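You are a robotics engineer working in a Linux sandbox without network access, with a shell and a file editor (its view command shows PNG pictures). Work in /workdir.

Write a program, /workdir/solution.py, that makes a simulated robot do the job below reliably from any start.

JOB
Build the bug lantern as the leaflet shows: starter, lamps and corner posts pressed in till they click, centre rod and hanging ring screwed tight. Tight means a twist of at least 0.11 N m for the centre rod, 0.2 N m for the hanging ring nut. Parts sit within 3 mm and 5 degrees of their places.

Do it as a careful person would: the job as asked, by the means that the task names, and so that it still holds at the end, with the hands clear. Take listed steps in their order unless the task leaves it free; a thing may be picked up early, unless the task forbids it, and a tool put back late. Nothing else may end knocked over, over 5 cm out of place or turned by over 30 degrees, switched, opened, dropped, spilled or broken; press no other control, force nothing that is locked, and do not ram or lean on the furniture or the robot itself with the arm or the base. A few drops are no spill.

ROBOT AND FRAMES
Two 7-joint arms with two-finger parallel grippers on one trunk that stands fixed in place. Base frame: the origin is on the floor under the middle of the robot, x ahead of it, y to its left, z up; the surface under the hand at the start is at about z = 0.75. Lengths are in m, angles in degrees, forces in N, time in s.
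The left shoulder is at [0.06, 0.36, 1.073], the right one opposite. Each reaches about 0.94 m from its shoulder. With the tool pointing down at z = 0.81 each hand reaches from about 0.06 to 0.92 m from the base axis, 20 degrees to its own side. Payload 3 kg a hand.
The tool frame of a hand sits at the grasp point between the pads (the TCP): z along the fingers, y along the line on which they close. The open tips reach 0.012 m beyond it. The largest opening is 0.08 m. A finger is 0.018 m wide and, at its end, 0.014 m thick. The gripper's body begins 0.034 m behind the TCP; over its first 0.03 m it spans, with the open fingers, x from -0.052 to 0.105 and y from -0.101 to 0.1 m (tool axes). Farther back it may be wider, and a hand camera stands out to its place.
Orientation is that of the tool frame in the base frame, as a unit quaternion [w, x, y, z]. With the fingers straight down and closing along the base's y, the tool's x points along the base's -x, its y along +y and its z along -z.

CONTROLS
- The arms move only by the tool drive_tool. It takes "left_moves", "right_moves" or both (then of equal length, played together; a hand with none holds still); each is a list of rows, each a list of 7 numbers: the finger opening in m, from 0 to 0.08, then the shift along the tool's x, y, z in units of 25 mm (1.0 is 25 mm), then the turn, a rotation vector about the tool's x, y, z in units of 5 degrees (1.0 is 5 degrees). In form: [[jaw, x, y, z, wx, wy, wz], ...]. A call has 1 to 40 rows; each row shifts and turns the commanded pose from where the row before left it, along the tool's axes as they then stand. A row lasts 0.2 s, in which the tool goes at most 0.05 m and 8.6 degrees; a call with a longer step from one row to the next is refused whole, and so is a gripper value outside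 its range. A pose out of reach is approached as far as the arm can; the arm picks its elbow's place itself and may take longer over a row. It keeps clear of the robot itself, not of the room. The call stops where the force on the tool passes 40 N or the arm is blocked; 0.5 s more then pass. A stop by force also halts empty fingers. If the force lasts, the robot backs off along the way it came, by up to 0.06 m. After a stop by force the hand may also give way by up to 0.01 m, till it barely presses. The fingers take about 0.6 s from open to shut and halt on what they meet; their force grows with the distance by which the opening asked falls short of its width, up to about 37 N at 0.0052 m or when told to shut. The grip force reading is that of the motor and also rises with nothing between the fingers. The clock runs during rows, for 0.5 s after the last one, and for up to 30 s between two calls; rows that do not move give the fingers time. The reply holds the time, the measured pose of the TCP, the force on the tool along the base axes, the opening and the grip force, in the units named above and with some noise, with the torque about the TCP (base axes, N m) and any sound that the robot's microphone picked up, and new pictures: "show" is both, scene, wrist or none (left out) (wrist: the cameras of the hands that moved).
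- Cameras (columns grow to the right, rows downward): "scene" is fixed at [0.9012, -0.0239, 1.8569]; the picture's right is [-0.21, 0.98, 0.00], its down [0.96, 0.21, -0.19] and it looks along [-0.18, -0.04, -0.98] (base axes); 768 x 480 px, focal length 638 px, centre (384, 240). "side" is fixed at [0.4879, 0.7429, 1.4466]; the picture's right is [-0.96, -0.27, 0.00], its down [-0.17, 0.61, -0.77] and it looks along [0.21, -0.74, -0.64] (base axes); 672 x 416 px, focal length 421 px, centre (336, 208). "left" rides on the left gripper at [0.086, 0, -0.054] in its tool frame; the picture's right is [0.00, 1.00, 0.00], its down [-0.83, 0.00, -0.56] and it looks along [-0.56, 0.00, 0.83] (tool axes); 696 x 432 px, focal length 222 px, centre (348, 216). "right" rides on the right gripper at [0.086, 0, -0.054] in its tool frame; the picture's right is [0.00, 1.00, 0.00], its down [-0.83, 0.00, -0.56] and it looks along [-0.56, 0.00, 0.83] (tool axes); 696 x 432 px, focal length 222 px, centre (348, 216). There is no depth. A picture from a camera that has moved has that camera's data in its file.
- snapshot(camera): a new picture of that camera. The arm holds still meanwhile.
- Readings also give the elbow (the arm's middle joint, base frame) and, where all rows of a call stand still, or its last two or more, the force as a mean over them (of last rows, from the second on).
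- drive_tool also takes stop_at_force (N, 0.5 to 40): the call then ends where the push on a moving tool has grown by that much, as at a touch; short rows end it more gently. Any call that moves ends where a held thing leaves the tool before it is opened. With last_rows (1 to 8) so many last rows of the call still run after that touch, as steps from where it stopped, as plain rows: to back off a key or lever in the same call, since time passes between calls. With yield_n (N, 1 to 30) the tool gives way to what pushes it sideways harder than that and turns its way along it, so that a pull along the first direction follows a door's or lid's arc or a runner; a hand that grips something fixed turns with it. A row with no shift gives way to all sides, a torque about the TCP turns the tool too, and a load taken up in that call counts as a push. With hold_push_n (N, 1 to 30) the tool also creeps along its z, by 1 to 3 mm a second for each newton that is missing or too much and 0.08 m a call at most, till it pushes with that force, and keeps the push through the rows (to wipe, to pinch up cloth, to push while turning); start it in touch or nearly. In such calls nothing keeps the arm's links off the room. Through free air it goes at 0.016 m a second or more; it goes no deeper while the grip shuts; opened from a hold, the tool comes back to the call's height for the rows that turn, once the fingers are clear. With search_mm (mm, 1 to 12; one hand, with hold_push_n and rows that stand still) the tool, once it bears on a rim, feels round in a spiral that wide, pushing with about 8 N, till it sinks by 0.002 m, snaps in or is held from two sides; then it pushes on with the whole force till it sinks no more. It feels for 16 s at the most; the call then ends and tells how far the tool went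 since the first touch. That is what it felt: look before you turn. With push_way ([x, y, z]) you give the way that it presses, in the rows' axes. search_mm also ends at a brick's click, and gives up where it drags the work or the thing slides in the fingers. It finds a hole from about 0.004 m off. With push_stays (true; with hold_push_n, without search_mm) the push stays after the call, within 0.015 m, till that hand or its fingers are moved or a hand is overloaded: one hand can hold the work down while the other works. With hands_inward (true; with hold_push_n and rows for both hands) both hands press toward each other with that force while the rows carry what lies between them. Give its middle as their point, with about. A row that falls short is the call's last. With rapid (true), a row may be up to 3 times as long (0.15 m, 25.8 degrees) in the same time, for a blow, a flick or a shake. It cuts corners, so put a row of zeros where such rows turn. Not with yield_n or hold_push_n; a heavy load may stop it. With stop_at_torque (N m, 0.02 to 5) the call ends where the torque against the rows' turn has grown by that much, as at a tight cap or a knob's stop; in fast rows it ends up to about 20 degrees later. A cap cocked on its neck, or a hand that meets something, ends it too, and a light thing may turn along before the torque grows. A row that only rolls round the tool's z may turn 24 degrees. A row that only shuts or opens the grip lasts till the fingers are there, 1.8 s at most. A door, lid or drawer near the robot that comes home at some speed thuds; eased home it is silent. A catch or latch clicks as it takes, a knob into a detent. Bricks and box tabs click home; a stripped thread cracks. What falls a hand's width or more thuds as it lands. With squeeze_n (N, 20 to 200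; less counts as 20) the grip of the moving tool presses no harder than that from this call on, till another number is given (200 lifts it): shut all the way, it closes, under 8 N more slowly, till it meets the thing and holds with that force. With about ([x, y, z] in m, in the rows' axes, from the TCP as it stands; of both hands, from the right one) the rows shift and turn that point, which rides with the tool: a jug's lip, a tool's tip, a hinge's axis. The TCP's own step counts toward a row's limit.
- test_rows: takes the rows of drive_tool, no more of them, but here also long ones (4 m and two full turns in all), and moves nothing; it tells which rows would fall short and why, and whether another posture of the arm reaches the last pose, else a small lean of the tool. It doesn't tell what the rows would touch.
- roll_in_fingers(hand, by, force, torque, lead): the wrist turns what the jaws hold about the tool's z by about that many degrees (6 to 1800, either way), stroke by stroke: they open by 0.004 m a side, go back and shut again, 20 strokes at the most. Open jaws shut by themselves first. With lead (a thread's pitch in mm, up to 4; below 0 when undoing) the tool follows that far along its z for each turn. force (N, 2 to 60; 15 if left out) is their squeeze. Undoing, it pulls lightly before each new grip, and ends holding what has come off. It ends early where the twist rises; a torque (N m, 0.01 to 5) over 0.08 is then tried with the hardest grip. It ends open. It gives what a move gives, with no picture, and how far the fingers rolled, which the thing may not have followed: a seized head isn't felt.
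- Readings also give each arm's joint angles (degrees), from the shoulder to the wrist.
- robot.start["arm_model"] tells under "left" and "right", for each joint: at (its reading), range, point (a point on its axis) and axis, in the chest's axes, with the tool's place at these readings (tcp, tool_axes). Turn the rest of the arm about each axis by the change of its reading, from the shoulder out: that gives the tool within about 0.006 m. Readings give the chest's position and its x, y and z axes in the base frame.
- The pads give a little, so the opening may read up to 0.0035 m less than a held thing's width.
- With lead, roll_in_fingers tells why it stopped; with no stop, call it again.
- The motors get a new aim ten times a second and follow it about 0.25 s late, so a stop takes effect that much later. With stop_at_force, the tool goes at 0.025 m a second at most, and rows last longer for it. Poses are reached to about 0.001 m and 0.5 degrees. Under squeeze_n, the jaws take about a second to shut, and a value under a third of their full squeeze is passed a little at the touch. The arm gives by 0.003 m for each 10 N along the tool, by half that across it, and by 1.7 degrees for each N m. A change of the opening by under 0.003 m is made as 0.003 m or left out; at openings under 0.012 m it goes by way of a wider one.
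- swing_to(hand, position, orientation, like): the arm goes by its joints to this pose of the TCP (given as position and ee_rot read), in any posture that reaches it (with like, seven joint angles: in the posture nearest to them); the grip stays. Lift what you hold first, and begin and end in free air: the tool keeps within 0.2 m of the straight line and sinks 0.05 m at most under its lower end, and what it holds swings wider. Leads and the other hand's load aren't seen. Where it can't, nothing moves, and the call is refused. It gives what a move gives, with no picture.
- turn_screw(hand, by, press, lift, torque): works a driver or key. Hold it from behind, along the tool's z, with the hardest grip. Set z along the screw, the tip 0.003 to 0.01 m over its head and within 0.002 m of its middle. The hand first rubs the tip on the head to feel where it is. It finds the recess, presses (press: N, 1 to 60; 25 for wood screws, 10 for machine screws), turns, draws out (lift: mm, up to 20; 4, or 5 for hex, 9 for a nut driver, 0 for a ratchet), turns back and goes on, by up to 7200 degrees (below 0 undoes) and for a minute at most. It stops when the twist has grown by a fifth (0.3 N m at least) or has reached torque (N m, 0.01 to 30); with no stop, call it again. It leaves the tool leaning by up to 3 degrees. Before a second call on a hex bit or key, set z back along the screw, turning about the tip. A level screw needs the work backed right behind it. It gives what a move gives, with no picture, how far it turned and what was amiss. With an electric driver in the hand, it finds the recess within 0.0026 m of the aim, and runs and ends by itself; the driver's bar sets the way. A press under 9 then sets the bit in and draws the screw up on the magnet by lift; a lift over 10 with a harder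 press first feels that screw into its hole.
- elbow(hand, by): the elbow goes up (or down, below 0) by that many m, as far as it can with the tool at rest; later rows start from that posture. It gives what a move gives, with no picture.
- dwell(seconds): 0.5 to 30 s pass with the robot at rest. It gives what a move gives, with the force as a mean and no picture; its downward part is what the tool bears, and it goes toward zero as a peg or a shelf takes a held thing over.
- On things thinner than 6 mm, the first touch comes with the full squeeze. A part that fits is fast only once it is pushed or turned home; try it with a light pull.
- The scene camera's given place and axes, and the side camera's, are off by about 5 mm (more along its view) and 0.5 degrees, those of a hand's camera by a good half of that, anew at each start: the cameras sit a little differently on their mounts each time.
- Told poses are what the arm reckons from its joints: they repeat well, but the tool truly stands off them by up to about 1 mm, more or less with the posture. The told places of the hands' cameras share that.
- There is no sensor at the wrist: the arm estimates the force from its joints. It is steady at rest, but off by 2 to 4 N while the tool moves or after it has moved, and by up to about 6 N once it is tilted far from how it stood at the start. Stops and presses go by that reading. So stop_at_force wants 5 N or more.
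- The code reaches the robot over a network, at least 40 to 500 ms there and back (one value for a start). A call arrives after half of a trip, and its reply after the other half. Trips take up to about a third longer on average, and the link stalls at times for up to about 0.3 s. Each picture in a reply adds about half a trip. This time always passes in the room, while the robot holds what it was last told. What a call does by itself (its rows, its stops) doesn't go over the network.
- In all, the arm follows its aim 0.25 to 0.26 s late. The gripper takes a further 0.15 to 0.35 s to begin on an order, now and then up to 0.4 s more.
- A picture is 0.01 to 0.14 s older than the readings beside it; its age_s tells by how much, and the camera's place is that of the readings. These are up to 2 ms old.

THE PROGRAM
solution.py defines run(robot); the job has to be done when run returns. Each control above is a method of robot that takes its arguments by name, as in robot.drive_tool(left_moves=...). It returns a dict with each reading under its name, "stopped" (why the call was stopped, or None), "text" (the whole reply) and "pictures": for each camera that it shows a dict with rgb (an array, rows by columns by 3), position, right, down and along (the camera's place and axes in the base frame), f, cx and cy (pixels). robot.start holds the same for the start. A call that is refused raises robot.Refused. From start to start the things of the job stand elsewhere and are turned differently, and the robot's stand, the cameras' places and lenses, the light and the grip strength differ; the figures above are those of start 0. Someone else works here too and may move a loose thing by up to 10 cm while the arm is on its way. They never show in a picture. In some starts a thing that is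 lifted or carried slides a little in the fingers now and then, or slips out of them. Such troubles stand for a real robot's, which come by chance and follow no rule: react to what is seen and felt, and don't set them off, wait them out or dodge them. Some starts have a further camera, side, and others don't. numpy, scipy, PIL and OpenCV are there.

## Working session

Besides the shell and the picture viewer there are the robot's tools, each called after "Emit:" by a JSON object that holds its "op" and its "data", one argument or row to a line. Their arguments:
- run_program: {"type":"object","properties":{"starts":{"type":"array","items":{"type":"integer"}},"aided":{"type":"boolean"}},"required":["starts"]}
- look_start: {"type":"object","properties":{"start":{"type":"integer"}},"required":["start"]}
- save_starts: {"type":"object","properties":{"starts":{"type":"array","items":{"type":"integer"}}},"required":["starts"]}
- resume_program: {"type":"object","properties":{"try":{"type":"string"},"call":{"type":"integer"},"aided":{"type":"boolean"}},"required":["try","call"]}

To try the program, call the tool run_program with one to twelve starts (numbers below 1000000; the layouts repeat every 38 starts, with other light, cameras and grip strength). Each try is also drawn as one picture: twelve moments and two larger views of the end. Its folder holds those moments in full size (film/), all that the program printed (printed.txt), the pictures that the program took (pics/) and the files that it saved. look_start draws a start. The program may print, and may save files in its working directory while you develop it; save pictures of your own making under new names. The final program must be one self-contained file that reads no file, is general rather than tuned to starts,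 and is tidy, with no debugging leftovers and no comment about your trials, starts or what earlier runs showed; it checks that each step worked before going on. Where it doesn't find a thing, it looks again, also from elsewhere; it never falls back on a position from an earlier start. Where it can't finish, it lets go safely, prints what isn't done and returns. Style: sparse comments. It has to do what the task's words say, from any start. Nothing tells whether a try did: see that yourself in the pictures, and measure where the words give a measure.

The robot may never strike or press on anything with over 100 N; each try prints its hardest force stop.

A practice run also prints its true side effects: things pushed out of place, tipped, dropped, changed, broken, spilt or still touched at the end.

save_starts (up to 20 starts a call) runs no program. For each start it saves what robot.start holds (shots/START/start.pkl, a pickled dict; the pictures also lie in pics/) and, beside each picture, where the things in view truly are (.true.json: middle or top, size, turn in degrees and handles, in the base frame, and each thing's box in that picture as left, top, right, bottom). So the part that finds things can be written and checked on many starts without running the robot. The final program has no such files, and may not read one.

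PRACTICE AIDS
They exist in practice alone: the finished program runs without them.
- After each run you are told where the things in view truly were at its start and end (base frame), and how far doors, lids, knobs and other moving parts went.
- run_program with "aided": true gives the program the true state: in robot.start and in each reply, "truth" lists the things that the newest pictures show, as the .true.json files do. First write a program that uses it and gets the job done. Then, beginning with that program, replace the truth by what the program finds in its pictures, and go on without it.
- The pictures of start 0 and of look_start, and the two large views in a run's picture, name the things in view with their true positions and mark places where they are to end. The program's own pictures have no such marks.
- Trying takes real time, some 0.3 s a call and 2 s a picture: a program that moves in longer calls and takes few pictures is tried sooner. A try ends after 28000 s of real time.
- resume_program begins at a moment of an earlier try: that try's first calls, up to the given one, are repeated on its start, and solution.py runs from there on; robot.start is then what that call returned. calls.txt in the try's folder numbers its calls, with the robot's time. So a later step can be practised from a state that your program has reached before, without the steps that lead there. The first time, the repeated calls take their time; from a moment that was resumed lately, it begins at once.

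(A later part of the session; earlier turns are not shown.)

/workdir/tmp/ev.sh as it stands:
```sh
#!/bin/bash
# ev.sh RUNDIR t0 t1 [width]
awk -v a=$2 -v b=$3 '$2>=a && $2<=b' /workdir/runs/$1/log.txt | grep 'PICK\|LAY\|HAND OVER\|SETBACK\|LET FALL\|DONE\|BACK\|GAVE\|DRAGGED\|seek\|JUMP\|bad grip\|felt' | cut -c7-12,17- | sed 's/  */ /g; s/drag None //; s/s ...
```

```bash
cd /workdir && sed -n 284,355p src/f_job.py; awk '$2>=1262 && $2<=1288' runs/028_start1025/log.txt | cut -c1-200 | head -60
```

```text
                    return hand
        self.park(hand)
        return None

    # ------------------------------------------------------------ taking

    def hover(self, hand, part, grip):
        over = above(grip.at(part.pose), HOVER)
        hand.jaw = 80 if room(skin_of(self.bodies()), over, 80) > 8 else grip.opening
        self.travel(hand, over)
        return self.look(hand)

    def approach(self, hand, part, grip):
        log_pick(self, hand, part, grip)  # dev
        views = [self.hover(hand, part, grip)]
        if part.holder is None and track(self.whole(part), part.pose, views, self.bodies(part))[1] < GOOD + 0.05:
            views = self.look_about(hand, part) + [self.hover(hand, part, grip)]
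        self.refit_trays(part, views)
        self.confirm(part, views)

    @staticmethod
    def shut_on(hand, grip):
        """Shuts the jaws. Returns whether they stand as far apart as the part is wide."""
        with contextlib.suppress(Setback):
            hand.open(0)
        width = grip.spot.width
        return max(0.55 * width, width - 4.2) < hand.gap < width + 1.8 + abs(grip.skew) / 6

    def pinch(self, hand, part, grip):
        """Takes a fallen plate by an edge and swings it up. Unless it then lies flat in the jaws, it is set back."""
        stages = [part.pose @ stage for stage in grip.path[1:]]
        hand.move(stages[0], stride=6)
        self.shut_on(hand, grip)
        if hand.gap < 1.2:
            return False
        with contextlib.suppress(Setback):
            hand.move(*stages[1:], above(stages[-1], 10), stride=6, still=2)
        note('  pinched', hand.gap)  # dev
        if hand.gap > 5:
            hand.move(*stages[::-1], stride=6, stop_at_force=12)
            return False
        return hand.gap > 1.2

    @staticmethod
    def take(hand, part, grip, goal):
        error = twist(untwist(inv(hand.pose) @ goal) * [1, 0, 1, 0, 1, 0])
        hand.source, hand.taken = part.pose, error @ inv(grip.tool)
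        hand.part, hand.grip = part, Grip(inv(hand.taken), grip.spot, 0.0)
        part.place, part.holder, part.fallen = hand.taken, hand, False

    def seize(self, hand, part, grip):
        goal, name = grip.at(part.pose), part.kind.name
        if not any(self.ranked(hand, [grip], part, lift=lift) for lift in (0, 2)):
            raise Setback(f'the {name} lies otherwise than it seemed to')
        self.failed.append((hand, goal))
        if hand.falls_short([above(goal, 45), goal]):
            raise Setback(f'the {name} is out of reach')
        hand.open(grip.opening)
        hand.move(above(goal, 45))
        arrived = hand.lower(goal, 0, 2.5, 8) < 2.5
        if not (arrived and (self.pinch(hand, part, grip) if grip.path else self.shut_on(hand, grip))):
            note('bad grip', hand.jaw, hand.gap)  # dev
            hand.open(grip.opening)
            hand.lift(HOVER)
            self.look_again(part)
            raise Setback(f'the jaws missed the {name}')
        self.failed.pop()
        self.take(hand, part, grip, hand.pose if grip.path else goal)

    def hand_over(self, giver, grip, pose):
        taker, part, back = self.other(giver), giver.part, shift(0, 0, -90)
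        note('HAND OVER', part.kind.name, giver.name, grip_text(grip), brief(pose))  # dev
 3751  1262  143     #664 r drive 9  [ 676.7 -139.1  990.7] q [ 2 24 20 99 -9 58 26] F [-0.9, 0.1, 0.5] T [-0.01, 0.1, 0.07] gap 80.0/0  {'right_mean force': [-1.04, 0.14, 0.85]}
 3752  1262  143   view 164 right
 3752  1262  143   refit tray 0.92 [ 707.4 -227.5  751.4] z[  0   0 100] yaw -0.1 
 3753  1262  143   seek hanging ring 1.25 [ 653.6 -216.5  753.8] z[  3   1 100] yaw 118.2 
 3753  1262  143   refit hanging ring 1.24 [ 654.6 -216.1  753.9] z[  0   0 100] yaw 117.8 
 3754  1262  144 PICK hanging ring right spot(0,45,w4.4) at [ 0.  0. 45.] along [   0.    0. -100.] x [  0. 100.  -0.] skew 0 drag None cost 4.7 lean 0 [ 14.  35.   0. 113.  -0.  33. -14.]
 3762  1267  144     #666 r drive 12  [ 655.5 -217.3  854.3] q [ -6  30  21 113 -16  39  -4] F [-1.6, -0.2, 2.2] T [-0.05, -0.1, -0.02] gap 80.0/0  {'right_mean force': [-1.33, -0.49, 1.61]}
 3763  1267  144   view 165 right
 3763  1267  144   refit tray 0.90 [ 706.7 -226.8  751.4] z[  0   0 100] yaw -0.2 
 3763  1267  144   refit hanging ring 1.33 [ 654.1 -216.5  754.1] z[  0   0 100] yaw 115.4 
 3764  1267  145     #668 test every row is in reach
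 3767  1269  145     #669 r drive 1  [ 655.5 -217.3  854.5] q [ -6  30  21 113 -16  39  -4] F [-1.6, -0.2, 2.3] T [-0.05, -0.1, -0.01] gap 16.3/0  {'right_mean force': [-1.61, -0.12, 2.25]}
 3768  1270  145     #670 r drive 1  [ 654.3 -216.3  844.5] q [ -6  31  20 114 -16  38  -1] F [0.2, 0.0, 2.4] T [-0.05, 0.06, 0.09] gap 16.3/0  
 3771  1272  145     #671 r drive 2 {'stop_at_force': 8} [ 653.9 -217.   799.1] q [ -4  36  17 112 -19  34   0] F [-0.6, -0.1, 0.7] T [-0.01, 0.08, 0.0] gap 16.3/0  
 3774  1274  145     #672 r drive 1  [ 653.8 -217.2  798.6] q [ -4  36  17 112 -19  34   0] F [-0.1, 0.4, 1.0] T [-0.04, 0.14, 0.0] gap 4.3/44  {'right_mean force': [0.0, 0.34, 1.0]}
 3774  1274  145 PLACE hanging ring right [  0.   0. 186.] early 0 cost 3.6 lean 0 room 12.0 [ 34.  36.   0.  81.   0.  64. -26.]
 3786  1278  145     #673 r drive 17  [ 656.4   45.6 1003.2] q [ 12  38  31  78 -20  69 -16] F [-0.5, 0.2, 0.5] T [-0.02, -0.08, 0.02] gap 4.3/43  {'right_mean force': [-0.8, -0.21, 0.34]}
 3787  1278  145   view 166 right
 3789  1278  145   view 167 left
 3789  1278  145   refit base 1.39 [655.7  48.2 749.8] z[  0   0 100] yaw 89.7 
 3789  1278  145   watcher [-1.  -1.2 -0.4  0.   0.   0.4] 0.75
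 3789  1278  145   sight0 0.58 [-0.7  0.  -0.6  0.3  0.6 -0.1] 
 3789  1278  145   sight1 0.58 [-0.7  0.2 -0.6  0.5  0.7 -0.2] 
 3789  1278  145   line up [ -0.7  -0.5 -23.4] 0.7
 3794  1280  145     #676 r drive 3  [655.1  44.6 992. ] q [ 11  38  31  80 -20  66 -16] F [-0.7, -0.6, 1.6] T [0.12, -0.05, 0.05] gap 4.3/42  {'right_mean force': [-0.72, -0.57, 1.56]}
 3802  1282  145     #677 r drive 1 {'stop_at_force': 6} [655.6  46.1 980.3] q [ 12  39  30  80 -20  65 -15] F [-0.1, 0.1, 2.0] T [-0.06, 0.13, 0.09] gap 4.3/43 stopped in row 1 (right hand): the forc
 3802  1282  145   lowered 0.6
 3820  1285  145     #678 r drive 13  [654.4  47.4 980.1] q [ 20  37  20  81 -13  63  42] F [4.5, 4.9, 2.8] T [-0.01, 0.21, 0.04] gap 4.3/43  
 3827  1287  145     #679 r drive 1  [654.5  47.6 980. ] q [ 20  37  20  81 -13  63  42] F [1.8, -0.2, 2.1] T [0.08, 0.27, 0.01] gap 10.3/0  {'right_mean force': [2.0, 0.03, 2.33]}
 3829  1288  145     #680 r drive 3  [ 654.7   47.2 1024.4] q [ 20  35  20  78 -12  69  41] F [-0.5, -0.5, 1.1] T [0.07, 0.06, -0.02] gap 10.3/0  {'right_mean force': [-0.57, -0.44, 1.68]}
 3830  1288  145   view 168 right
 3831  1288  145   view 169 left
 3831  1288  145   showing hanging ring 1.08 
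 3831  1288  145 DONE hanging ring
```

```bash
cd /workdir && cat tmp/t60.py | head -40; cd tmp && OMP_NUM_THREADS=1 python3 t60.py 028_start1025 168 170 171 174 177 179 2>&1 | tail -5
```

```text
exec(open('/workdir/tmp/rv.py').read())
ims=[];RS={}
for a in sys.argv[1:]:
    if 'start' in a: R=RS.get(a) or RS.setdefault(a,Run(a)); name=a; continue
    if a[0]=='t': i=min(range(len(R)),key=lambda k:abs(R.rec[k]['t']-float(a[1:])))
    else: i=int(a)%len(R)
    v=R.view(i); im=raw(v)[:330,60:636].copy(); cv2.putText(im,'%s %d t=%.0f'%(name[4:],i,v.rec['t']),(5,20),0,0.6,(0,255,255),2); ims.append(im)
sheet(ims)
```

View /workdir/tmp/a.jpg

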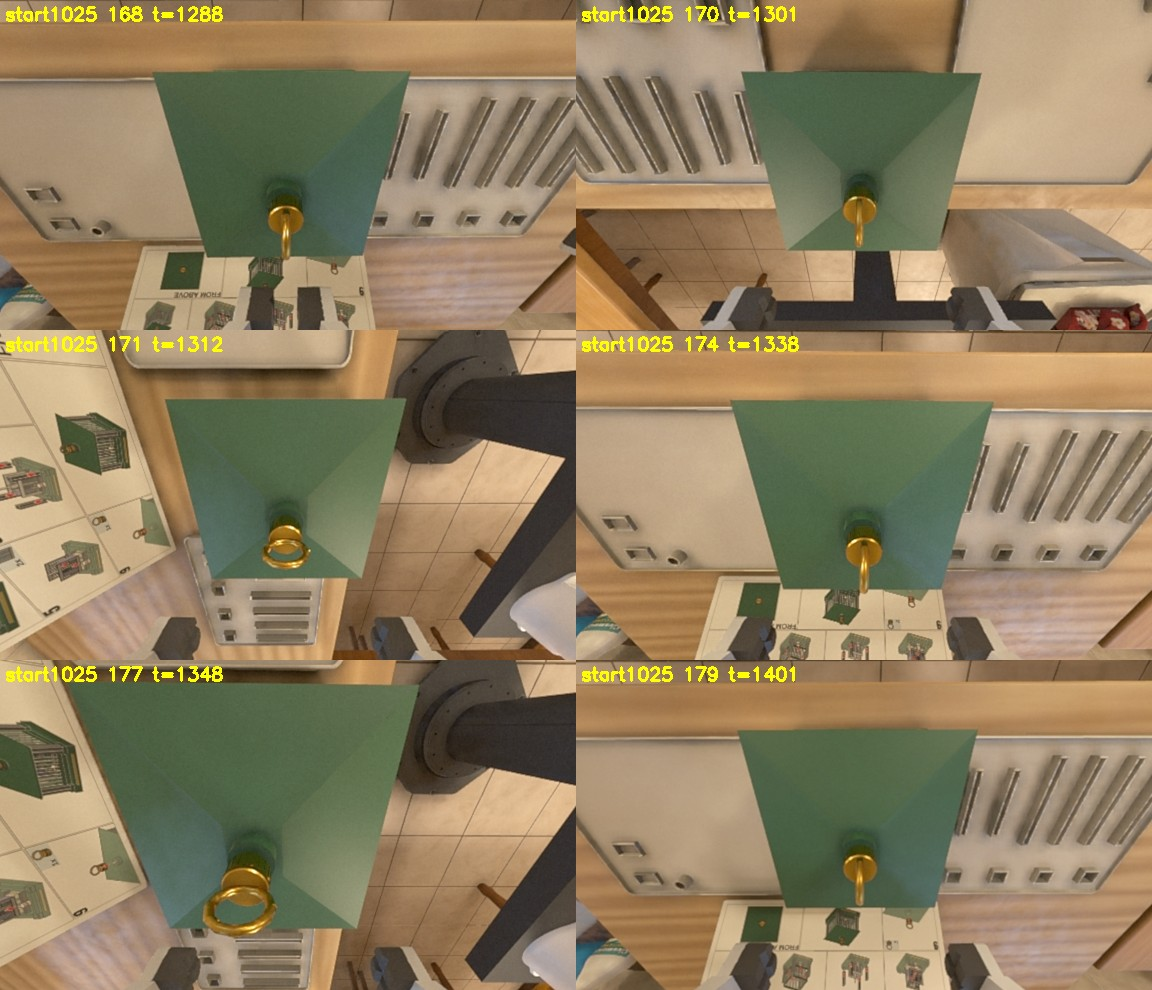

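```bash
cd /workdir && grep -n "def contrast" -A22 src/c_vision.py; grep -n "^GOOD\|^CREDIT\|GOOD,\|SURE" src/*.py | head -5; grep -n "HALVES\|QUARTERS" src/*.py | cut -c1-170; grep -n "def alike" -A12 src/*.py; grep -n "^class Thing" -A60 src/e_plan.py
```

```text
229:def contrast(shape, A, B, views, others):
230-    """From -1 to 1: how much better the colours suit pose A than pose B, where the two would differ."""
231-    points, gains = np.vstack([apply(T, shape.skin[::2] * 0.96 + 0.04 * shape.middle) for T in (A, B)]), [np.zeros(20)]
232-    for view in views:
233-        pixels = view.project(points)
234-        pixels = pixels[view.shows(pixels)]
235-        a, b = (TINT_OF[view.meets(pixels, [(shape, T)] + others)[1]] for T in (A, B))
236-        column, row = np.rint(pixels).astype(int).T
237-        gains.append((view.tints[a, row, column] / 100 - view.tints[b, row, column] / 100)[a != b])
238-    return np.concatenate(gains).mean()
239-
240-
241-def marks(shape, T):
242-    """Points in the shape with their tints, and points round it, as rows of x, y, z, tint and weight."""
243-    low, high = apply(T, shape.skin).min(0), apply(T, shape.skin).max(0)
244-    aims = apply(T, shape.skin[RNG.integers(len(shape.skin), size=900)] * 0.93 + 0.07 * shape.middle)
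245-    eye = (low + high) / 2 + [-170, 0, 300]
246-    rays = unit(aims - eye)
247-    depth, colour, _, owner = cast(eye, rays, [(shape, T)])
248-    points = (eye + rays * depth[:, None])[owner == 0]
249-    tints = np.where(colour == STEEL, GLINT, TINT_OF[colour])[owner == 0]
250-    share = np.bincount(tints)[tints] ** -0.8 * np.where(tints == TINT_OF[GREY], 0.25, 1)
251-    pick = RNG.choice(len(points), 48, p=share / share.sum())
src/c_vision.py:6:CREDIT, GOOD, SURE = 0.55, 0.78, 0.95
src/c_vision.py:385:        if best[1] > SURE:
src/c_vision.py:425:        enough = 4 if best[1] > SURE + 0.15 else 8 if best[1] > GOOD + 0.15 * kind.propped else 20 + 10 * kind.propped
src/c_vision.py:429:        if best[0] is not None and (k < 3 or best[1] < SURE + 0.1):
src/f_job.py:100:            if best[1] > (SURE if kind.plate else GOOD + 0.05):
src/b_shapes.py:38:QUARTERS = [turn(Z, a) for a in (0, 90, 180, 270)]
src/b_shapes.py:39:HALVES = QUARTERS[::2]
src/b_shapes.py:47:    for T in QUARTERS:
src/b_shapes.py:50:    for T in HALVES:
src/b_shapes.py:75:    ribs = [apply(T, box(2.6, 10, 2.6, 10, 0, 120)) for T in QUARTERS]
src/b_shapes.py:186:CROSSWISE, LENGTHWISE = QUARTERS[1::2], [turn(X, 90), turn(X, -90)]
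src/b_shapes.py:190:    Kind('base', BASE, [UP], [UP], [Spot(x, 46.5, 67, HALVES) for x in (28, -28)]),
src/b_shapes.py:201:    Kind('lamp', LAMP, HALVES, resting(LAMP, UP, turn(Y, 92), turn(X, 91.6)),
src/b_shapes.py:202:         [Spot(0, 12, 32, HALVES), Spot(0, 12, 17.6, CROSSWISE, 0.3)]
src/b_shapes.py:203:         + [Spot(0, z, 27, HALVES, 0, 50 < z < 80) for z in (42, 61, 76, 91)]
src/b_shapes.py:205:         [T @ shift(34, 0, FLOOR) for T in HALVES], 13, 'press',
src/b_shapes.py:207:    Kind('wire grid', GRID, either_end_up(HALVES, 100), resting(GRID, UP, ON_EDGE),
src/b_shapes.py:208:         [Spot(x, z, 3, HALVES, abs(x) / 40 + (z - 96) / 6)
src/b_shapes.py:209:          for x in (0, 8, -8, 16, -16, 24, -24, 34, -34, 42, -42) for z in (96, 101)] + [Spot(0, 106, 3, HALVES, 30)],
src/b_shapes.py:210:         [T @ shift(0, 29, FLOOR) for T in HALVES], 12, lean=55),
src/b_shapes.py:211:    Kind('corner post', POST, either_end_up(QUARTERS, 120), resting(POST, UP, FLAT),
src/b_shapes.py:212:         [Spot(0, z, 20, QUARTERS) for z in (104, 16)] + [Spot(0, 60, 20, QUARTERS, 1, True)],
src/b_shapes.py:213:         [T @ shift(66, 66, FLOOR) for T in QUARTERS], 15, 'press',
src/b_shapes.py:215:         more_spots=[Spot(0, z, 20, QUARTERS, 1, 10 < z < 110) for z in (6, 24, 36, 48, 72, 84, 96, 114)]),
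src/b_shapes.py:216:    Kind('guard panel', PANEL, either_end_up(HALVES, 104), resting(PANEL, UP, ON_EDGE),
src/b_shapes.py:217:         [Spot(x, 100, 3, HALVES, abs(x) / 40) for x in (0, 18, -18, 28, -28, 37, -37)] + [Spot(0, 110, 3, HALVES, 30)],
src/b_shapes.py:218:         [T @ shift(0, 66, 44) for T in QUARTERS], 106, lean=55),
src/b_shapes.py:219:    Kind('roof', ROOF, QUARTERS, [UP], [Spot(0, 36, 27.6, ROUND)], [shift(0, 0, 144)], 46, quality=0.75,
src/b_shapes.py:221:    Kind('hanging ring', RING, HALVES, resting(RING, UP, *RING_LYING),
src/e_plan.py:258:                edge, spot = rim @ shift(along, 0, 0), Spot(along, 0, 3, HALVES)
src/e_plan.py:265:                                   path=tuple(inv(pose) @ T @ spin for T in path)) for spin in HALVES]
src/e_plan.py:279:            for along, lean, yaw, side in itertools.product(places, leans, QUARTERS, (1, -1)):
src/e_plan.py:283:                grips.append(Grip(path[0], Spot(0, 0, 0, HALVES), abs(along) / 5, spare=9, path=path,
src/f_job.py:95:                A, B = sorted((pose @ S for S in HALVES), key=lambda T: thing.known and apart(T, thing.pose)[1])
src/c_vision.py:345:def alike(kind, A, B, distance, angle):
src/c_vision.py-346-    if np.linalg.norm(apply(A, kind.shape.middle) - apply(B, kind.shape.middle)) > distance:
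src/c_vision.py-347-        return False
src/c_vision.py-348-    return max(np.trace((A @ S)[:3, :3].T @ B[:3, :3]) for S in kind.turns) > 1 + 2 * np.cos(np.radians(angle))
src/c_vision.py-349-
src/c_vision.py-350-
src/c_vision.py-351-def clearest(views, kind, T, others, count=3):
src/c_vision.py-352-    """The views that show most of the thing. Seen edge-on, a fallen plate would pass for any line."""
src/c_vision.py-353-    shape = kind.shape
src/c_vision.py-354-    points = apply(T, shape.skin[RNG.integers(len(shape.skin), size=60)] * 0.9 + 0.1 * shape.middle)
src/c_vision.py-355-
src/c_vision.py-356-    def facing(view):
src/c_vision.py-357-        return abs(unit(points.mean(0) - view.camera[:3, 3]) @ T[:3, 1])
14:class Thing:
15-    """Its place is in the frame of its holder (a hand or another thing) if it has one; None while it is lost."""
16-    kind: Kind
17-    place: np.ndarray = None
18-    holder: object = None
19-    done: bool = False
20-    fallen: bool = False  # it may lie any way, also on other things
21-    tumbled: bool = False  # its ends may have been swapped
22-    turned: float = 0.0
23-    least: float = CREDIT  # the credit below which it is taken to be gone
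24-    twists: tuple = ()
25-
26-    @property
27-    def pose(self):
28-        return self.place if self.holder is None else self.holder.pose @ self.place
29-
30-    @property
31-    def known(self):
32-        return self.place is not None and (not isinstance(self.holder, Thing) or self.holder.known)
33-
34-    @property
35-    def tight(self):
36-        """Whether the last twists that it took show it to be tight; the fewer they are, the more they must show."""
37-        return any(np.mean(self.twists[-n:]) > self.kind.tight * (1 + 0.55 / np.sqrt(n))
38-                   for n in range(2, len(self.twists) + 1))
39-
40-    def put(self, pose, holder=None):
41-        self.holder, self.place = holder, pose if holder is None else inv(holder.pose) @ pose
42-
43-
44-@dataclass(eq=False)
45-class Grip:
46-    tool: np.ndarray  # in the part's frame
47-    spot: Spot
48-    cost: float
49-    skew: float = 0.0  # the jaws come at the part turned by this, and square it up as they shut
50-    spare: float = 12.0  # how much wider than the part they stand
51-    path: tuple = ()  # eight poses that the tool goes through first
52-    drag: tuple = None  # x, y and angle by which the fingertips only slide the part along
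53-
54-    def at(self, pose):
55-        tool = pose @ (self.path[0] if self.path else self.tool)
56-        return spun(tool, tool[:3, 3], Z, self.skew) if self.skew else tool
57-
58-    @property
59-    def opening(self):
60-        return min(80.0, self.spot.width + self.spare + abs(self.skew) / 2.5)
61-
62-    @property
63-    def release(self):
64-        return self.spot.width + 6
65-
66-
67-@dataclass(eq=False)
68-class Placing:
69-    """seat is the part's pose in the holder's frame; the hand lets go when the part is `early` mm above it."""
70-    holder: Thing
71-    seat: np.ndarray
72-    early: float
73-    cost: float
74-
```

```bash
cd /workdir && for d in runs/028_start*; do n=$(basename $d); echo "== $n clicks $(grep -c 'pressed 1' $d/log.txt) ring: $(grep TWIST $d/log.txt | tail -2 | awk '{print $5,$6,$7,$8,$9,$10}' | tr '\n' '|')"; grep 'SETBACK\|GAVE\|JUMP' $d/log.txt | cut -c7-12,17-150 | sed 's/  */ /g'; done
```

```text
== 028_start1024 clicks 7 ring: 2200.0 0.29 []   |2220.0 0.3 []   |
 720 SETBACK: the left hand stopped in row 4 (left hand): the held thing left the tool; the commanded pose is now the measured one
 923 SETBACK: the right hand stopped in row 3 (right hand): the held thing left the tool; the commanded pose is now the measured one
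 1037 SETBACK: the hanging ring lies otherwise than it seemed to
 1058 SETBACK: the hanging ring had moved
 1065 SETBACK: the hanging ring lies otherwise than it seemed to
 1071 SETBACK: the hanging ring lies otherwise than it seemed to
== 028_start1025 clicks 7 ring: 2160.0 0.27 []   |2180.0 0.31 []   |
 742 SETBACK: the guard panel has shifted in the fingers
 875 SETBACK: the guard panel does not go in
 880 SETBACK: the guard panel has shifted in the fingers
 1057 SETBACK: the guard panel does not go in
 1200 SETBACK: the hanging ring lies otherwise than it seemed to
 1301 SETBACK: the base had moved
 1357 SETBACK: the jaws missed the hanging ring
 1481 SETBACK: the base is nowhere to be seen
 1502 SETBACK: the left hand stopped in row 15 (left hand): the held thing left the tool; the commanded pose is now the measured one
 1637 SETBACK: the hanging ring is nowhere to be seen
 1744 SETBACK: the hanging ring is nowhere to be seen
 1744 GAVE UP the hanging ring is nowhere to be seen
== 028_start1026 clicks 7 ring: 2220.0 0.33 []   |2240.0 0.42 []   |
 1005 SETBACK: the hanging ring lies otherwise than it seemed to
== 028_start1027 clicks 7 ring: 2220.0 0.18 []   |2240.0 0.4 []   |
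 883 SETBACK: the left hand stopped in row 4 (left hand): the held thing left the tool; the commanded pose is now the measured one
 1124 SETBACK: the jaws missed the hanging ring
== 028_start1028 clicks 7 ring: 2200.0 0.26 []   |2220.0 0.28 []   |
 965 SETBACK: the left hand stopped in row 3 (left hand): the held thing left the tool; the commanded pose is now the measured one
== 028_start1029 clicks 7 ring: 2200.0 0.26 []   |2220.0 0.31 []   |
 406 SETBACK: the right hand stopped in row 5 (right hand): the held thing left the tool; the commanded pose is now the measured one
 864 SETBACK: the guard panel has shifted in the fingers
 956 SETBACK: the guard panel does not go in
 1242 SETBACK: the right hand stopped in row 4 (right hand): the held thing left the tool; the commanded pose is now the measured one
== 028_start1030 clicks 7 ring: 2220.0 0.31 []   |2240.0 0.37 []   |
== 028_start1031 clicks 7 ring: 2240.0 0.28 []   |2260.0 0.56 []   |
 784 SETBACK: the left hand stopped in row 7 (left hand): the held thing left the tool; the commanded pose is now the measured one
 836 SETBACK: the left hand stopped in row 4 (left hand): the held thing left the tool; the commanded pose is now the measured one
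== 028_start1032 clicks 7 ring: 2180.0 0.17 []   |2200.0 0.4 []   |
 128 SETBACK: the base was not where it had been
 994 SETBACK: the hanging ring had moved
 1243 SETBACK: the base had moved
== 028_start1033 clicks 7 ring: 2200.0 0.26 []   |2220.0 0.35 []   |
 479 SETBACK: the lamp lies otherwise than it seemed to
== 028_start1034 clicks 7 ring: 2240.0 0.32 []   |2260.0 0.49 []   |
 891 SETBACK: the hanging ring lies otherwise than it seemed to
 936 SETBACK: the hanging ring lies otherwise than it seemed to
== 028_start1035 clicks 7 ring: 2260.0 0.46 []   |2280.0 0.39 []   |
 1104 SETBACK: the jaws missed the hanging ring
```

```bash
cd /workdir && echo 1032; tmp/ev.sh 028_start1032 1215 1300 150; awk '$2>=1235 && $2<=1275' runs/028_start1032/log.txt | grep "refit\|showing" | cut -c7-120; echo 1032b;  awk '$2>=60 && $2<=135' runs/028_start1032/log.txt | grep "refit base\|seek base\|SETB\|PICK" | cut -c7-120; echo 1024; tmp/ev.sh 028_start1024 1020 1130 170;  echo 1027; tmp/ev.sh 028_start1027 1080 1190 170; echo 1035; tmp/ev.sh 028_start1035 1060 1160 170
```

```text
1032
 1219 seek hanging ring 0.52 [655.6 99.2 950.6] z[0 4 100] yaw -85.5 
 1219 seek hanging ring 0.55 [655.5 99.1 950.8] z[0 2 100] yaw -63.8 
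 1219 seek hanging ring 0.53 [654.7 95.5 954.2] z[0 -4 100] yaw 17.4 
 1219 DONE hanging ring
 1238 PICK hanging ring left spot(0,45,w4.4) at [0 0 45] along [0 0 -100] x [0 -100 0] cost 4.3 lean 0 [24 21 0 102 0 57 21]
 1243 seek base 1.16 [650.9 101.3 759.3] z[0 -1 100] yaw -92.8 
 1243 SETBACK: the base had moved
 1248 PICK hanging ring left spot(0,45,w4.4) at [0 0 45] along [0 0 -100] x [0 -100 0] cost 4.5 lean 0 [27 21 -3 102 1 57 110]
 1243  213   refit base 1.01 [651.  100.5 758.7] z[  0   0 100] yaw 177.3 
 1243  213   showing hanging ring 0.70 
 1243  214   refit base 1.15 [651.4 100.7 759.4] z[  0   0 100] yaw -92.8 
 1252  214   refit base 1.18 [653.7  97.7 758.7] z[  1   0 100] yaw -92.8 
 1252  214   showing hanging ring 1.12 
 1255  215   refit base 1.22 [653.8 104.3 758. ] z[  1   0 100] yaw -92.8 
 1255  215   showing hanging ring 1.10 
1032b
   66   50   refit base 1.02 [688.4  94.4 749.7] z[  0   0 100] yaw -96.1 
   80   50   refit base 1.06 [653.2  99.4 749.7] z[  0   0 100] yaw -89.6 
  115   51   refit base 0.50 [653.9  99.  749.9] z[  0   0 100] yaw -89.1 
  115   52   seek base 0.32 [649.1  86.1 753. ] z[  0   0 100] yaw -105.1 
  128   53   seek base 1.14 [653.4 100.1 749.4] z[ -1   0 100] yaw -89.7 
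  128   53   refit base 1.14 [653.  100.2 749.9] z[  0   0 100] yaw -89.6 
  128   53 SETBACK: the base was not where it had been
1024
 1030 seek hanging ring 1.23 [669.5 -257.9 763.3] z[0 -100 0] yaw -0.5 
 1030 PICK hanging ring right spot(0,11,w24) at [-3.4 2.2 10.8] along [60 -38 -71] x [-60 38 -71] cost 28.4 lean 48 [-22 47 22 105 46 46 47]
 1037 SETBACK: the hanging ring lies otherwise than it seemed to
 1040 PICK hanging ring right spot(0,11,w24) at [-3.7 1.4 11.1] along [66 -25 -71] x [-66 25 -71] cost 28.7 lean 43 [-20 46 22 106 43 43 50]
 1058 seek hanging ring 1.17 [654.8 -311.4 765.9] z[-3 -100 -4] yaw 2.0 
 1058 SETBACK: the hanging ring had moved
 1062 PICK hanging ring right spot(0,11,w24) at [-3.5 2.2 10.8] along [60 -38 -71] x [-60 38 -71] cost 28.3 lean 47 [-26 45 21 108 46 47 44]
 1065 SETBACK: the hanging ring lies otherwise than it seemed to
 1068 PICK hanging ring right spot(0,11,w24) at [-3.6 1.4 11.1] along [66 -26 -71] x [-66 26 -71] cost 28.1 lean 43 [-24 44 20 109 43 44 47]
 1071 SETBACK: the hanging ring lies otherwise than it seemed to
 1074 PICK hanging ring right spot(0,11,w24) at [-7.6 2.2 11.3] along [68 -19 -71] x [-68 19 -71] cost 29.6 lean 43 [-24 43 20 109 42 45 47]
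 1086 LAY hanging ring [649.7 -334.9 759.2] z[35 16 92] yaw 41.2
 1128 seek hanging ring 1.34 [645.1 -335.6 753 ] z[2 -1 100] yaw 38.9 
 1128 PICK hanging ring right spot(0,45,w4.4) at [0 0 45] along [0 0 -100] x [0 100 0] cost 4.7 lean 0 [2 32 0 119 0 30 53]
1027
 1086 seek hanging ring 1.16 [641.7 -271.7 767 ] z[1 100 -4] yaw -173.2 
 1086 PICK hanging ring right spot(0,11,w24) at [-4.1 1.1 11 ] along [68 -18 -71] x [-68 18 -71] cost 28.8 lean 45 [34 46 -16 102 -36 57 -42]
 1101 bad grip 36.0 36.0
 1124 seek hanging ring 1.20 [642.2 -271.6 767.8] z[-1 100 -7] yaw -164.3 
 1124 SETBACK: the jaws missed the hanging ring
 1129 PICK hanging ring right spot(0,11,w24) at [-3.9 0.9 10.8] along [69 -17 -71] x [-69 17 -71] cost 29.1 lean 48 [36 47 -17 101 -38 60 -41]
 1146 LAY hanging ring [629 -207.7 758.7] z[32 -23 92] yaw -18.7
 1188 seek hanging ring 1.30 [624.8 -206.5 753 ] z[-1 2 100] yaw -2.2 
 1188 PICK hanging ring right spot(0,45,w4.4) at [0 0 45] along [0 0 -100] x [0 -100 0] cost 4.7 lean 0 [15 32 0 119 0 30 -73]
1035
 1068 DONE roof
 1068 PICK hanging ring right spot(0,11,w24) at [-2.7 0 10.9] along [97 -1 26] x [26 0 -97] cost 36.1 lean 13 [0 41 5 113 6 14 -26]
 1082 bad grip 36.0 35.8
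 1104 seek hanging ring 1.26 [688.6 -306.1 765.6] z[89 45 -2] yaw -67.7 
 1104 SETBACK: the jaws missed the hanging ring
 1109 PICK hanging ring right spot(0,11,w24) at [-2.8 -0.8 11 ] along [93 27 26] x [25 7 -97] cost 35.8 lean 14 [0 41 6 114 8 13 -30]
 1123 HAND OVER hanging ring right spot(0,45,w4.4) at [0 0 45] along [0 0 -100] x [0 100 0] cost 3.6 [571.1 30.2 1061.6] z[34 72 61] yaw 39.4
```

```bash
cd /workdir && awk '$2>=1130 && $2<=1400' runs/028_start1032/log.txt | grep -v "  view \|test every" | grep -v "drive" | cut -c7-12,17-150 | sed 's/  */ /g' | head -70; cd tmp; OMP_NUM_THREADS=1 python3 t60.py 028_start1032 t1150 t1170 t1200 t1219 t1243 t1252 2>&1 | tail -5
```

```text
 1166 seek hanging ring 0.53 [655.2 96.1 937. ] z[ -1 2 100] yaw -1.6 
 1166 seek hanging ring 0.39 [655.9 91.5 936.9] z[-1 17 98] yaw 175.2 
 1166 seek hanging ring 0.53 [655.2 96.1 937. ] z[ -1 2 100] yaw -1.6 
 1219 seek hanging ring 0.52 [655.6 99.2 950.6] z[ 0 4 100] yaw -85.5 
 1219 seek hanging ring 0.55 [655.5 99.1 950.8] z[ 0 2 100] yaw -63.8 
 1219 seek hanging ring 0.53 [654.7 95.5 954.2] z[ 0 -4 100] yaw 17.4 
 1219 DONE hanging ring
 1238 PICK hanging ring left spot(0,45,w4.4) at [ 0. 0. 45.] along [ -0. 0. -100.] x [ -0. -100. 0.] skew 0 drag None cost 4.3 lea
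 1243 refit base 1.01 [651. 100.5 758.7] z[ 0 0 100] yaw 177.3 
 1243 showing hanging ring 0.70 
 1243 seek base 1.16 [650.9 101.3 759.3] z[ 0 -1 100] yaw -92.8 
 1243 refit base 1.15 [651.4 100.7 759.4] z[ 0 0 100] yaw -92.8 
 1243 SETBACK: the base had moved
 1248 PICK hanging ring left spot(0,45,w4.4) at [ 0. 0. 45.] along [ -0. 0. -100.] x [ -0. -100. 0.] skew 0 drag None cost 4.5 lea
 1252 refit base 1.18 [653.7 97.7 758.7] z[ 1 0 100] yaw -92.8 
 1252 showing hanging ring 1.12 
 1255 refit base 1.22 [653.8 104.3 758. ] z[ 1 0 100] yaw -92.8 
 1255 showing hanging ring 1.10 
 1258 two sides [-0.2 -6.6 0.7]
 1368 PICK hanging ring left spot(0,45,w4.4) at [ 0. 0. 45.] along [ 0. -0. -100.] x [ 0. 100. 0.] skew 0 drag None cost 2.2 lean 0
 1370 refit base 1.20 [650.3 101.8 759. ] z[ 1 -1 100] yaw -92.9 
 1370 showing hanging ring 1.14 
 1381 TWIST 2160.0 0.1 []
 1385 TWIST 2180.0 0.17 []
 1390 TWIST 2200.0 0.4 []
 1397 FINISHED []
```

```bash
cd /workdir && awk '$2>=985 && $2<=1166' runs/028_start1032/log.txt | grep -v "  view \|test every" | cut -c7-12,17-175 | sed 's/  */ /g; s/q \[[^]]*\]//; s/T \[[^]]*\]//; s/{.right_mean.*//; s/{.left_mean.*//' | tail -62
```

```text
 1012 sight0 0.74 [-1. 0. -0.5 0.3 -0.2 -0.2] 
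 1012 sight1 0.75 [-1. 0.1 -0.5 0.5 -0.1 -0.3] 
 1017 #527 l drive 19 [ 714.1 176.7 1144.5]  F [2.0, -2.2, 0.1]  gap 79.7/0 
 1017 sight0 0.62 [-0.8 -0.1 -0.8 0. -0.2 0.5] 
 1017 sight1 0.63 [-0.8 -0.2 -0.7 -0.1 -0.4 1.1] 
 1019 #530 l drive 1 [ 714.1 176.8 1144.6]  F [2.0, -2.4, 0.3]  gap 16.6/0 
 1020 #531 l drive 2 [ 697. 137.2 1110.6]  F [-0.5, -0.5, -0.8]  gap 16.6/0 
 1022 #532 l drive 1 {'stop_at_force': 10} [ 684.9 111. 1089.9]  F [0.6, -1.8, -0.4]  gap 16.6/0 
 1024 #533 l drive 1 [ 685.4 111.4 1089.2]  F [1.8, -1.2, -0.6]  gap 4.5/45 
 1025 #534 r drive 1 [ 672.3 86.5 1070.2]  F [-0.1, -0.6, 1.9]  gap 35.8/0 
 1026 #535 r drive 2 [ 641.8 21.7 1125. ]  F [-1.5, -0.5, 1.3]  gap 35.8/0 
 1030 #536 r drive 18 [ 502.1 -451. 1041.9]  F [-1.6, -0.7, -0.4]  gap 35.8/0 
 1030 PLACE hanging ring left [ 0. 0. 186.] early 0 cost 3.6 lean 0 room 12.0 [ 24. 22. -0. 102. -0. 56. -9.]
 1034 #537 l drive 14 [ 653.4 100.7 1006.8]  F [0.1, -0.8, 0.6]  gap 4.2/45 
 1039 #538 r drive 16 [538.1 -97.1 952.6]  F [-2.2, -0.5, 1.5]  gap 79.7/0 
 1039 refit base 1.08 [651.7 104.1 751.9] z[ 0 0 100] yaw -92.8 
 1039 watcher [ 4. -2.5 -1.3 0. -0. 0.2] 0.62
 1039 sight0 0.69 [ 0.2 0.2 -2.8 -1. 0.2 0.1] 
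 1039 sight1 0.70 [ 0.2 0.2 -2.9 -1.3 0.1 0.7] 
 1039 line up [ -0.9 2.4 -26.8] 0.9
 1041 #541 l drive 3 [652.3 103.4 991.9]  F [1.1, 0.5, -0.2]  gap 4.2/46 
 1041 refit base 1.18 [651.4 104.5 751.9] z[ 0 0 100] yaw -92.8 
 1041 watcher [ 4.6 -3.4 -1.2 0. 0. 0.5] 0.63
 1041 sight0 0.61 [-0.5 0.2 -2.2 -1. -0.2 0.3] 
 1041 sight1 0.61 [-0.4 0.4 -2.6 -0.8 -0.1 0.1] 
 1041 line up [ -0.2 0.6 -11.9] 0.6
 1043 #544 l drive 3 [652.4 103.3 991.8]  F [1.3, 0.2, 0.7]  gap 4.2/45 
 1044 #545 l drive 1 {'stop_at_force': 6} [652. 103.3 983.5]  F [-0.5, -0.3, 0.9]  gap 4.5/45 stopped in ro
 1046 #546 l drive 1 {'stop_at_force': 6} [651.8 103.8 983.4]  F [-0.4, 0.4, 0.8]  gap 4.2/45 stopped in r
 1046 lowered 2.9
 1063 #547 l drive 6 {'hold_push_n': 9, 'search_mm': 5, 'push_way': [-0.0006784783272206921, 0.018967371997258065, 0.9998198730104724]} [657.1 98.9 977.1] q [ 
 1064 #548 l drive 1 {'stop_at_force': 6} [657. 98.7 977.2]  F [-0.4, -2.2, -0.8]  gap 4.2/45 stopped in 
 1064 felt -3.3 [ 5.3 -5.5]
 1067 #549 l drive 13 [655.4 98.4 977.1]  F [-2.1, -4.7, 7.9]  gap 4.2/45 
 1069 #550 l drive 1 [655.4 98.2 977.1]  F [0.9, -0.2, -2.0]  gap 10.2/0 
 1070 #551 l drive 3 [ 657.3 100.9 1016.2]  F [0.4, -0.3, -1.4]  gap 10.2/0 
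 1070 showing hanging ring 0.48 
 1074 #554 r drive 14 [ 499.7 -450. 1039.6]  F [-0.5, 0.5, -0.5]  gap 79.7/0 
 1079 #555 l drive 20 [611.2 34.2 989.8]  F [2.1, -1.4, 0.3]  gap 80.0/0 
 1082 #557 l drive 11 [682.1 174.4 988.8]  F [-0.2, 0.4, -0.3]  gap 80.0/0 
 1082 seek base 1.06 [651.5 99.9 758.8] z[ 1 0 100] yaw 177.3 
 1082 refit base 1.03 [652.1 100.2 758.9] z[ 0 0 100] yaw 177.5 
 1088 #559 l drive 8 [ 652.6 99.8 1019.1]  F [-0.4, -0.6, 0.1]  gap 80.0/0 
 1088 showing hanging ring 0.71 
 1090 #561 l drive 8 [612.7 30.4 989.9]  F [0.7, 1.9, -0.1]  gap 80.0/0 
 1093 #563 l drive 11 [684.1 169.9 989.7]  F [0.0, -0.4, -0.3]  gap 80.0/0 
 1099 #565 l drive 21 [632. 120.3 989.6]  F [-0.6, -1.6, 1.0]  gap 80.0/0 
 1107 #567 l drive 36 [632.6 80.5 989.6]  F [0.1, 0.5, -1.5]  gap 80.0/0 
 1107 seek hanging ring 0.71 [655.8 99.6 942.1] z[ -2 -3 100] yaw -2.5 
 1107 seek hanging ring 0.70 [655.8 99.6 942.1] z[ -2 -4 100] yaw -2.5 
 1107 seek hanging ring 0.71 [655.8 99.6 942.1] z[ -2 -3 100] yaw 177.3 
 1140 #569 l drive 21 [621.4 349. 990.5]  F [-0.4, -1.3, -1.3]  gap 80.0/0 
 1143 #571 l drive 9 [769.9 399.2 989.4]  F [0.7, 1.0, -0.6]  gap 80.0/0 
 1146 #573 l drive 12 [700. 159. 990.7]  F [-0.2, 1.5, 0.0]  gap 80.0/0 
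 1151 #575 l drive 16 [ 501.5 550.1 1040.4]  F [-0.3, 1.4, -0.2]  gap 80.0/0 
 1154 #576 r drive 15 [ 619.4 -149.7 988.9]  F [-2.4, 0.1, 0.8]  gap 79.7/0 
 1157 #578 r drive 9 [ 766.9 -200.6 988.9]  F [-1.4, 0.4, 0.5]  gap 79.7/0 
 1161 #580 r drive 13 [675.6 26. 990.6]  F [-0.8, -0.2, 0.9]  gap 79.7/0 
 1166 #582 r drive 19 [ 498.1 -449.4 1038.8]  F [0.3, -0.1, 0.1]  gap 79.7/0 
 1166 seek hanging ring 0.53 [655.2 96.1 937. ] z[ -1 2 100] yaw -1.6 
 1166 seek hanging ring 0.39 [655.9 91.5 936.9] z[-1 17 98] yaw 175.2 
 1166 seek hanging ring 0.53 [655.2 96.1 937. ] z[ -1 2 100] yaw -1.6 
```

View /workdir/tmp/a.jpg

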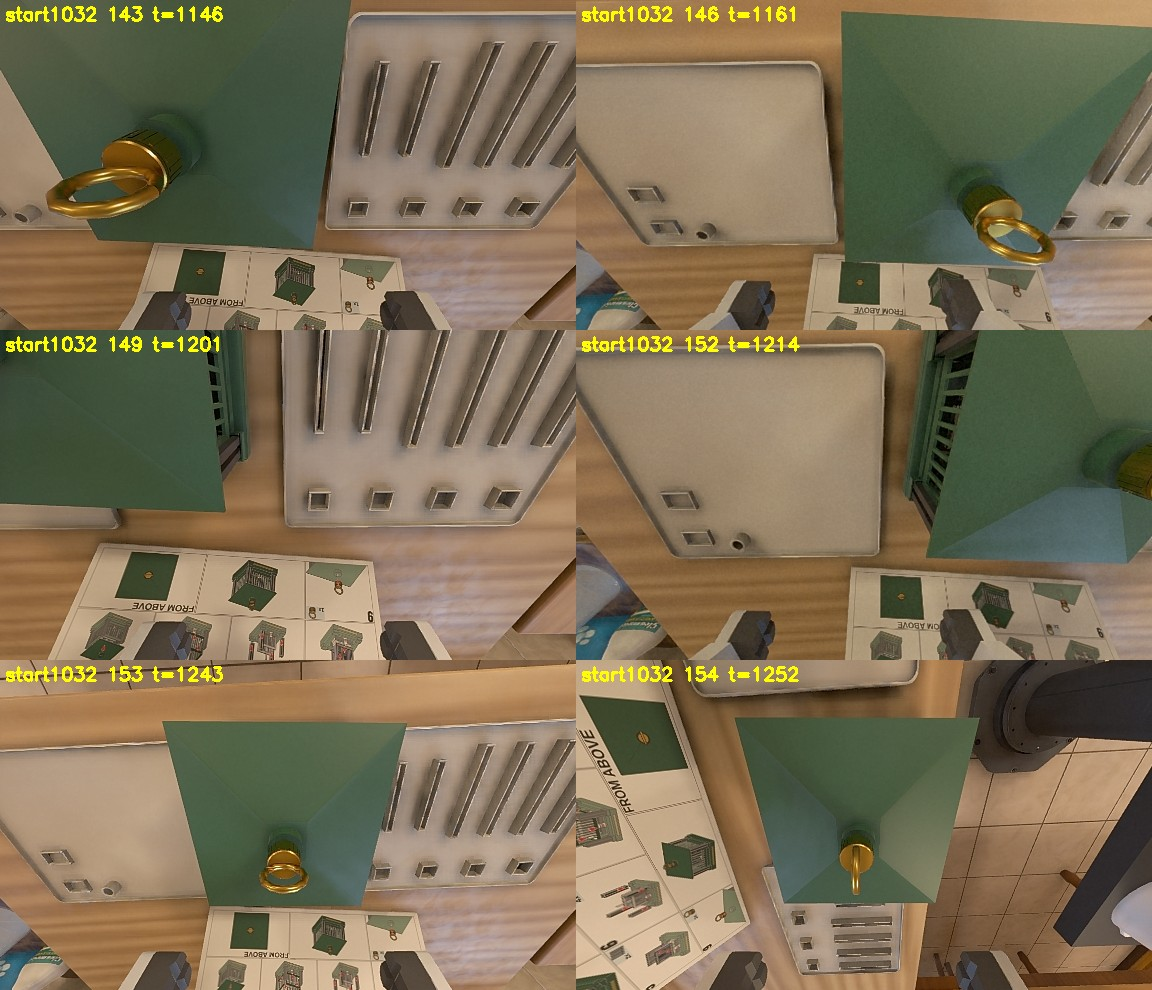

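```bash
cd /workdir && grep -n "def log_mounts" -A12 src/z_dev.py; grep -i "mount" runs/028_start1032/log.txt | cut -c7-200; echo; for d in runs/028_start*; do echo "$(basename $d) $(grep -i mount $d/log.txt | tail -2 | cut -c17-200 | sed 's/  */ /g' | tr '\n' ' ')"; done; grep -n "^def calibrate" -A48 src/c_vision.py; grep -n "^class Camera" -A25 src/c_vision.py
```

```text
45:def log_mounts(job):
46-    for h in job.hands:
47-        note('mount', h.name, untwist(inv(MOUNT) @ h.camera.mount).round(2).tolist())
48-
49-
50-def log_sight(job, hand, k, T, q):
51-    note('  sight%d %.2f' % (k, q), untwist(inv(hand.pose) @ T @ inv(hand.taken)), versus(hand.part.kind, T))
52-
53-
54-def grip_text(g):
55-    return 'spot(%g,%g,w%g) at %s along %s x %s skew %g drag %s cost %.1f' % (g.spot.x, g.spot.z, g.spot.width, g.tool[:3, 3], (100 * g.tool[:3, 2]).round(), (100 * g.tool[:3, 0]).round(), g.skew, g.drag and np.round(g.drag), g.cost) + (' SCOOP open %.0f' % g.opening if g.path else '')
56-
57-
   30   10 mount left [0.33, 0.08, 0.72, 0.07, -0.29, 0.74]
   30   10 mount right [3.44, 0.07, -1.6, 0.12, 0.0, 0.37]
  166   55 mount left [0.67, 2.39, 3.83, 0.04, 0.16, 0.09]
  166   55 mount right [3.44, 0.07, -1.6, 0.12, 0.0, 0.37]
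  203   56 mount left [0.67, 2.39, 3.83, 0.04, 0.16, 0.09]
  203   56 mount right [3.5, -0.07, -1.54, 0.07, -0.05, 0.37]

028_start1024  mount left [3.69, 2.38, 1.52, -0.16, -0.1, 0.06]  mount right [1.52, 3.41, 4.12, -0.0, 0.01, -0.39] 
028_start1025  mount left [1.5, -1.15, -0.12, -0.18, 0.02, -0.07]  mount right [0.57, -1.99, 1.33, 0.12, 0.27, -0.04] 
028_start1026  mount left [-2.29, 1.87, -3.44, 0.04, 0.1, 0.04]  mount right [1.0, -0.93, -1.32, 0.41, 0.13, 0.28] 
028_start1027  mount left [-0.13, -0.4, 1.54, 0.11, -0.16, -0.07]  mount right [2.23, -0.38, -2.0, 0.09, -0.28, -0.18] 
028_start1028  mount left [0.33, -0.36, -3.05, -0.06, -0.03, 0.04]  mount right [1.32, -0.88, -1.36, 0.18, 0.09, -0.19] 
028_start1029  mount left [2.12, -1.87, 3.34, 0.08, -0.15, -0.17]  mount right [-1.98, -1.52, 2.23, -0.21, -0.02, 0.02] 
028_start1030  mount left [-0.33, -0.46, 3.57, 0.01, -0.05, 0.03]  mount right [-1.95, -0.21, 5.48, 0.03, -0.1, -0.19] 
028_start1031  mount left [-2.44, -1.82, -1.45, 0.18, -0.05, 0.2]  mount right [1.71, 0.67, 4.99, -0.15, 0.04, -0.03] 
028_start1032  mount left [0.67, 2.39, 3.83, 0.04, 0.16, 0.09]  mount right [3.5, -0.07, -1.54, 0.07, -0.05, 0.37] 
028_start1033  mount left [2.08, -0.97, -2.36, 0.25, -0.07, -0.09]  mount right [0.19, 2.97, 0.2, -0.01, -0.01, -0.03] 
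028_start1034  mount left [0.2, -1.38, 3.49, 0.05, -0.12, -0.17]  mount right [-1.77, -1.64, 0.67, 0.09, 0.09, 0.03] 
028_start1035  mount left [-0.65, -1.64, -1.7, 0.2, 0.05, -0.03]  mount right [-0.64, 0.76, 4.35, 0.09, 0.07, -0.09] 
436:def calibrate(views, base=None):
437-    """Finds how a hand's camera sits on its mount, from the fingers and, if it is known, the base in its pictures."""
438-    source, terms = views[0].source, []
439-
440-    def term(view, T, information, about, doubt):
441-        spread = np.linalg.inv(information + 1e-3 * np.eye(6)) + np.diag(np.square(doubt))
442-        return view.tool, inv(view.camera) @ about, inv(T) @ about, np.linalg.cholesky(np.linalg.inv(spread)).T
443-
444-    def misses(d):
445-        mount, moved = MOUNT @ twist(d[:6]), twist(np.r_[d[6:9], 0, 0, d[9]])
446-        rows = [W @ untwist(inv(tool @ mount @ seen) @ (base @ moved if on_base else tool) @ local)
447-                for on_base, (tool, seen, local, W) in terms]
448-        return np.concatenate(rows + [d[:6] / [3, 3, 3, 0.3, 0.3, 0.3], d[6:] / [9, 9, 0.7, 9]])
449-
450-    for view in views:
451-        pair, T = finger_pair(view.gap), view.tool
452-        for sigma in ([3, 3, 3, 0.1, 0.1, 0.1], [1, 1, 1, 0.2, 0.2, 0.2]):
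453-            T, quality, information = fit(pair, T, [view], [], sigma, view.tool, blocked=False)
454-        if quality > 0.6:
455-            terms.append((False, term(view, T, information, T, [0.9, 0.3, 1.0, 0.08, 0.5, 0.08])))
456-        if base is not None:
457-            about = base @ shift(0, 0, 35)
458-            T, quality, information = fit(BASE, base, [view], [], [2, 2, 1, 0.25, 0.25, 0.7], about)
459-            if quality > 0.35:
460-                terms.append((True, term(view, T, information, T @ shift(0, 0, 35), [0.5, 0.5, 0.5, 0.1, 0.1, 0.1])))
461-    source.mount = MOUNT @ twist(least_squares(misses, np.zeros(10), loss='soft_l1').x[:6])
18:class Camera:
19-    def __init__(self):
20-        self.mount, self.wood = MOUNT, None
21-
22-
23-class View:
24-    """One picture. For a hand's camera it also knows the tool's pose and how far the fingers stood apart."""
25-
26-    def __init__(self, picture, source, gap=None):
27-        self.source, self.gap, self.f = source, gap, picture['f']
28-        self.centre = np.array([picture['cx'], picture['cy']]) - 0.5
29-        self.image = cv2.GaussianBlur(picture['rgb'].astype(np.float32), (0, 0), 0.6)
30-        self.size = np.array(self.image.shape[1::-1])
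31-        axes = Rotation.from_matrix(np.column_stack([picture[k] for k in ('right', 'down', 'along')])).as_matrix()
32-        self.tool = frame(1000 * np.array(picture['position']), *axes.T) @ inv(MOUNT)
33-        self.blockers = [] if gap is None else [(PALM, self.tool)] + finger_bodies(self.tool, gap)
34-        if source.wood is None:
35-            pixels = self.project(np.c_[RNG.uniform([600, -500], [900, 500], (4000, 2)), np.full(4000, TABLE)])
36-            colours = np.log(sample(self.image, pixels[self.shows(pixels)][None])[0] + 8)
37-            order = np.argsort(colours[:, 2] - colours[:, 0])
38-            source.wood = np.median(colours[order[:len(order) // 3]], axis=0)
39-
40-    @property
41-    def camera(self):
42-        return self.tool @ self.source.mount
43-
```

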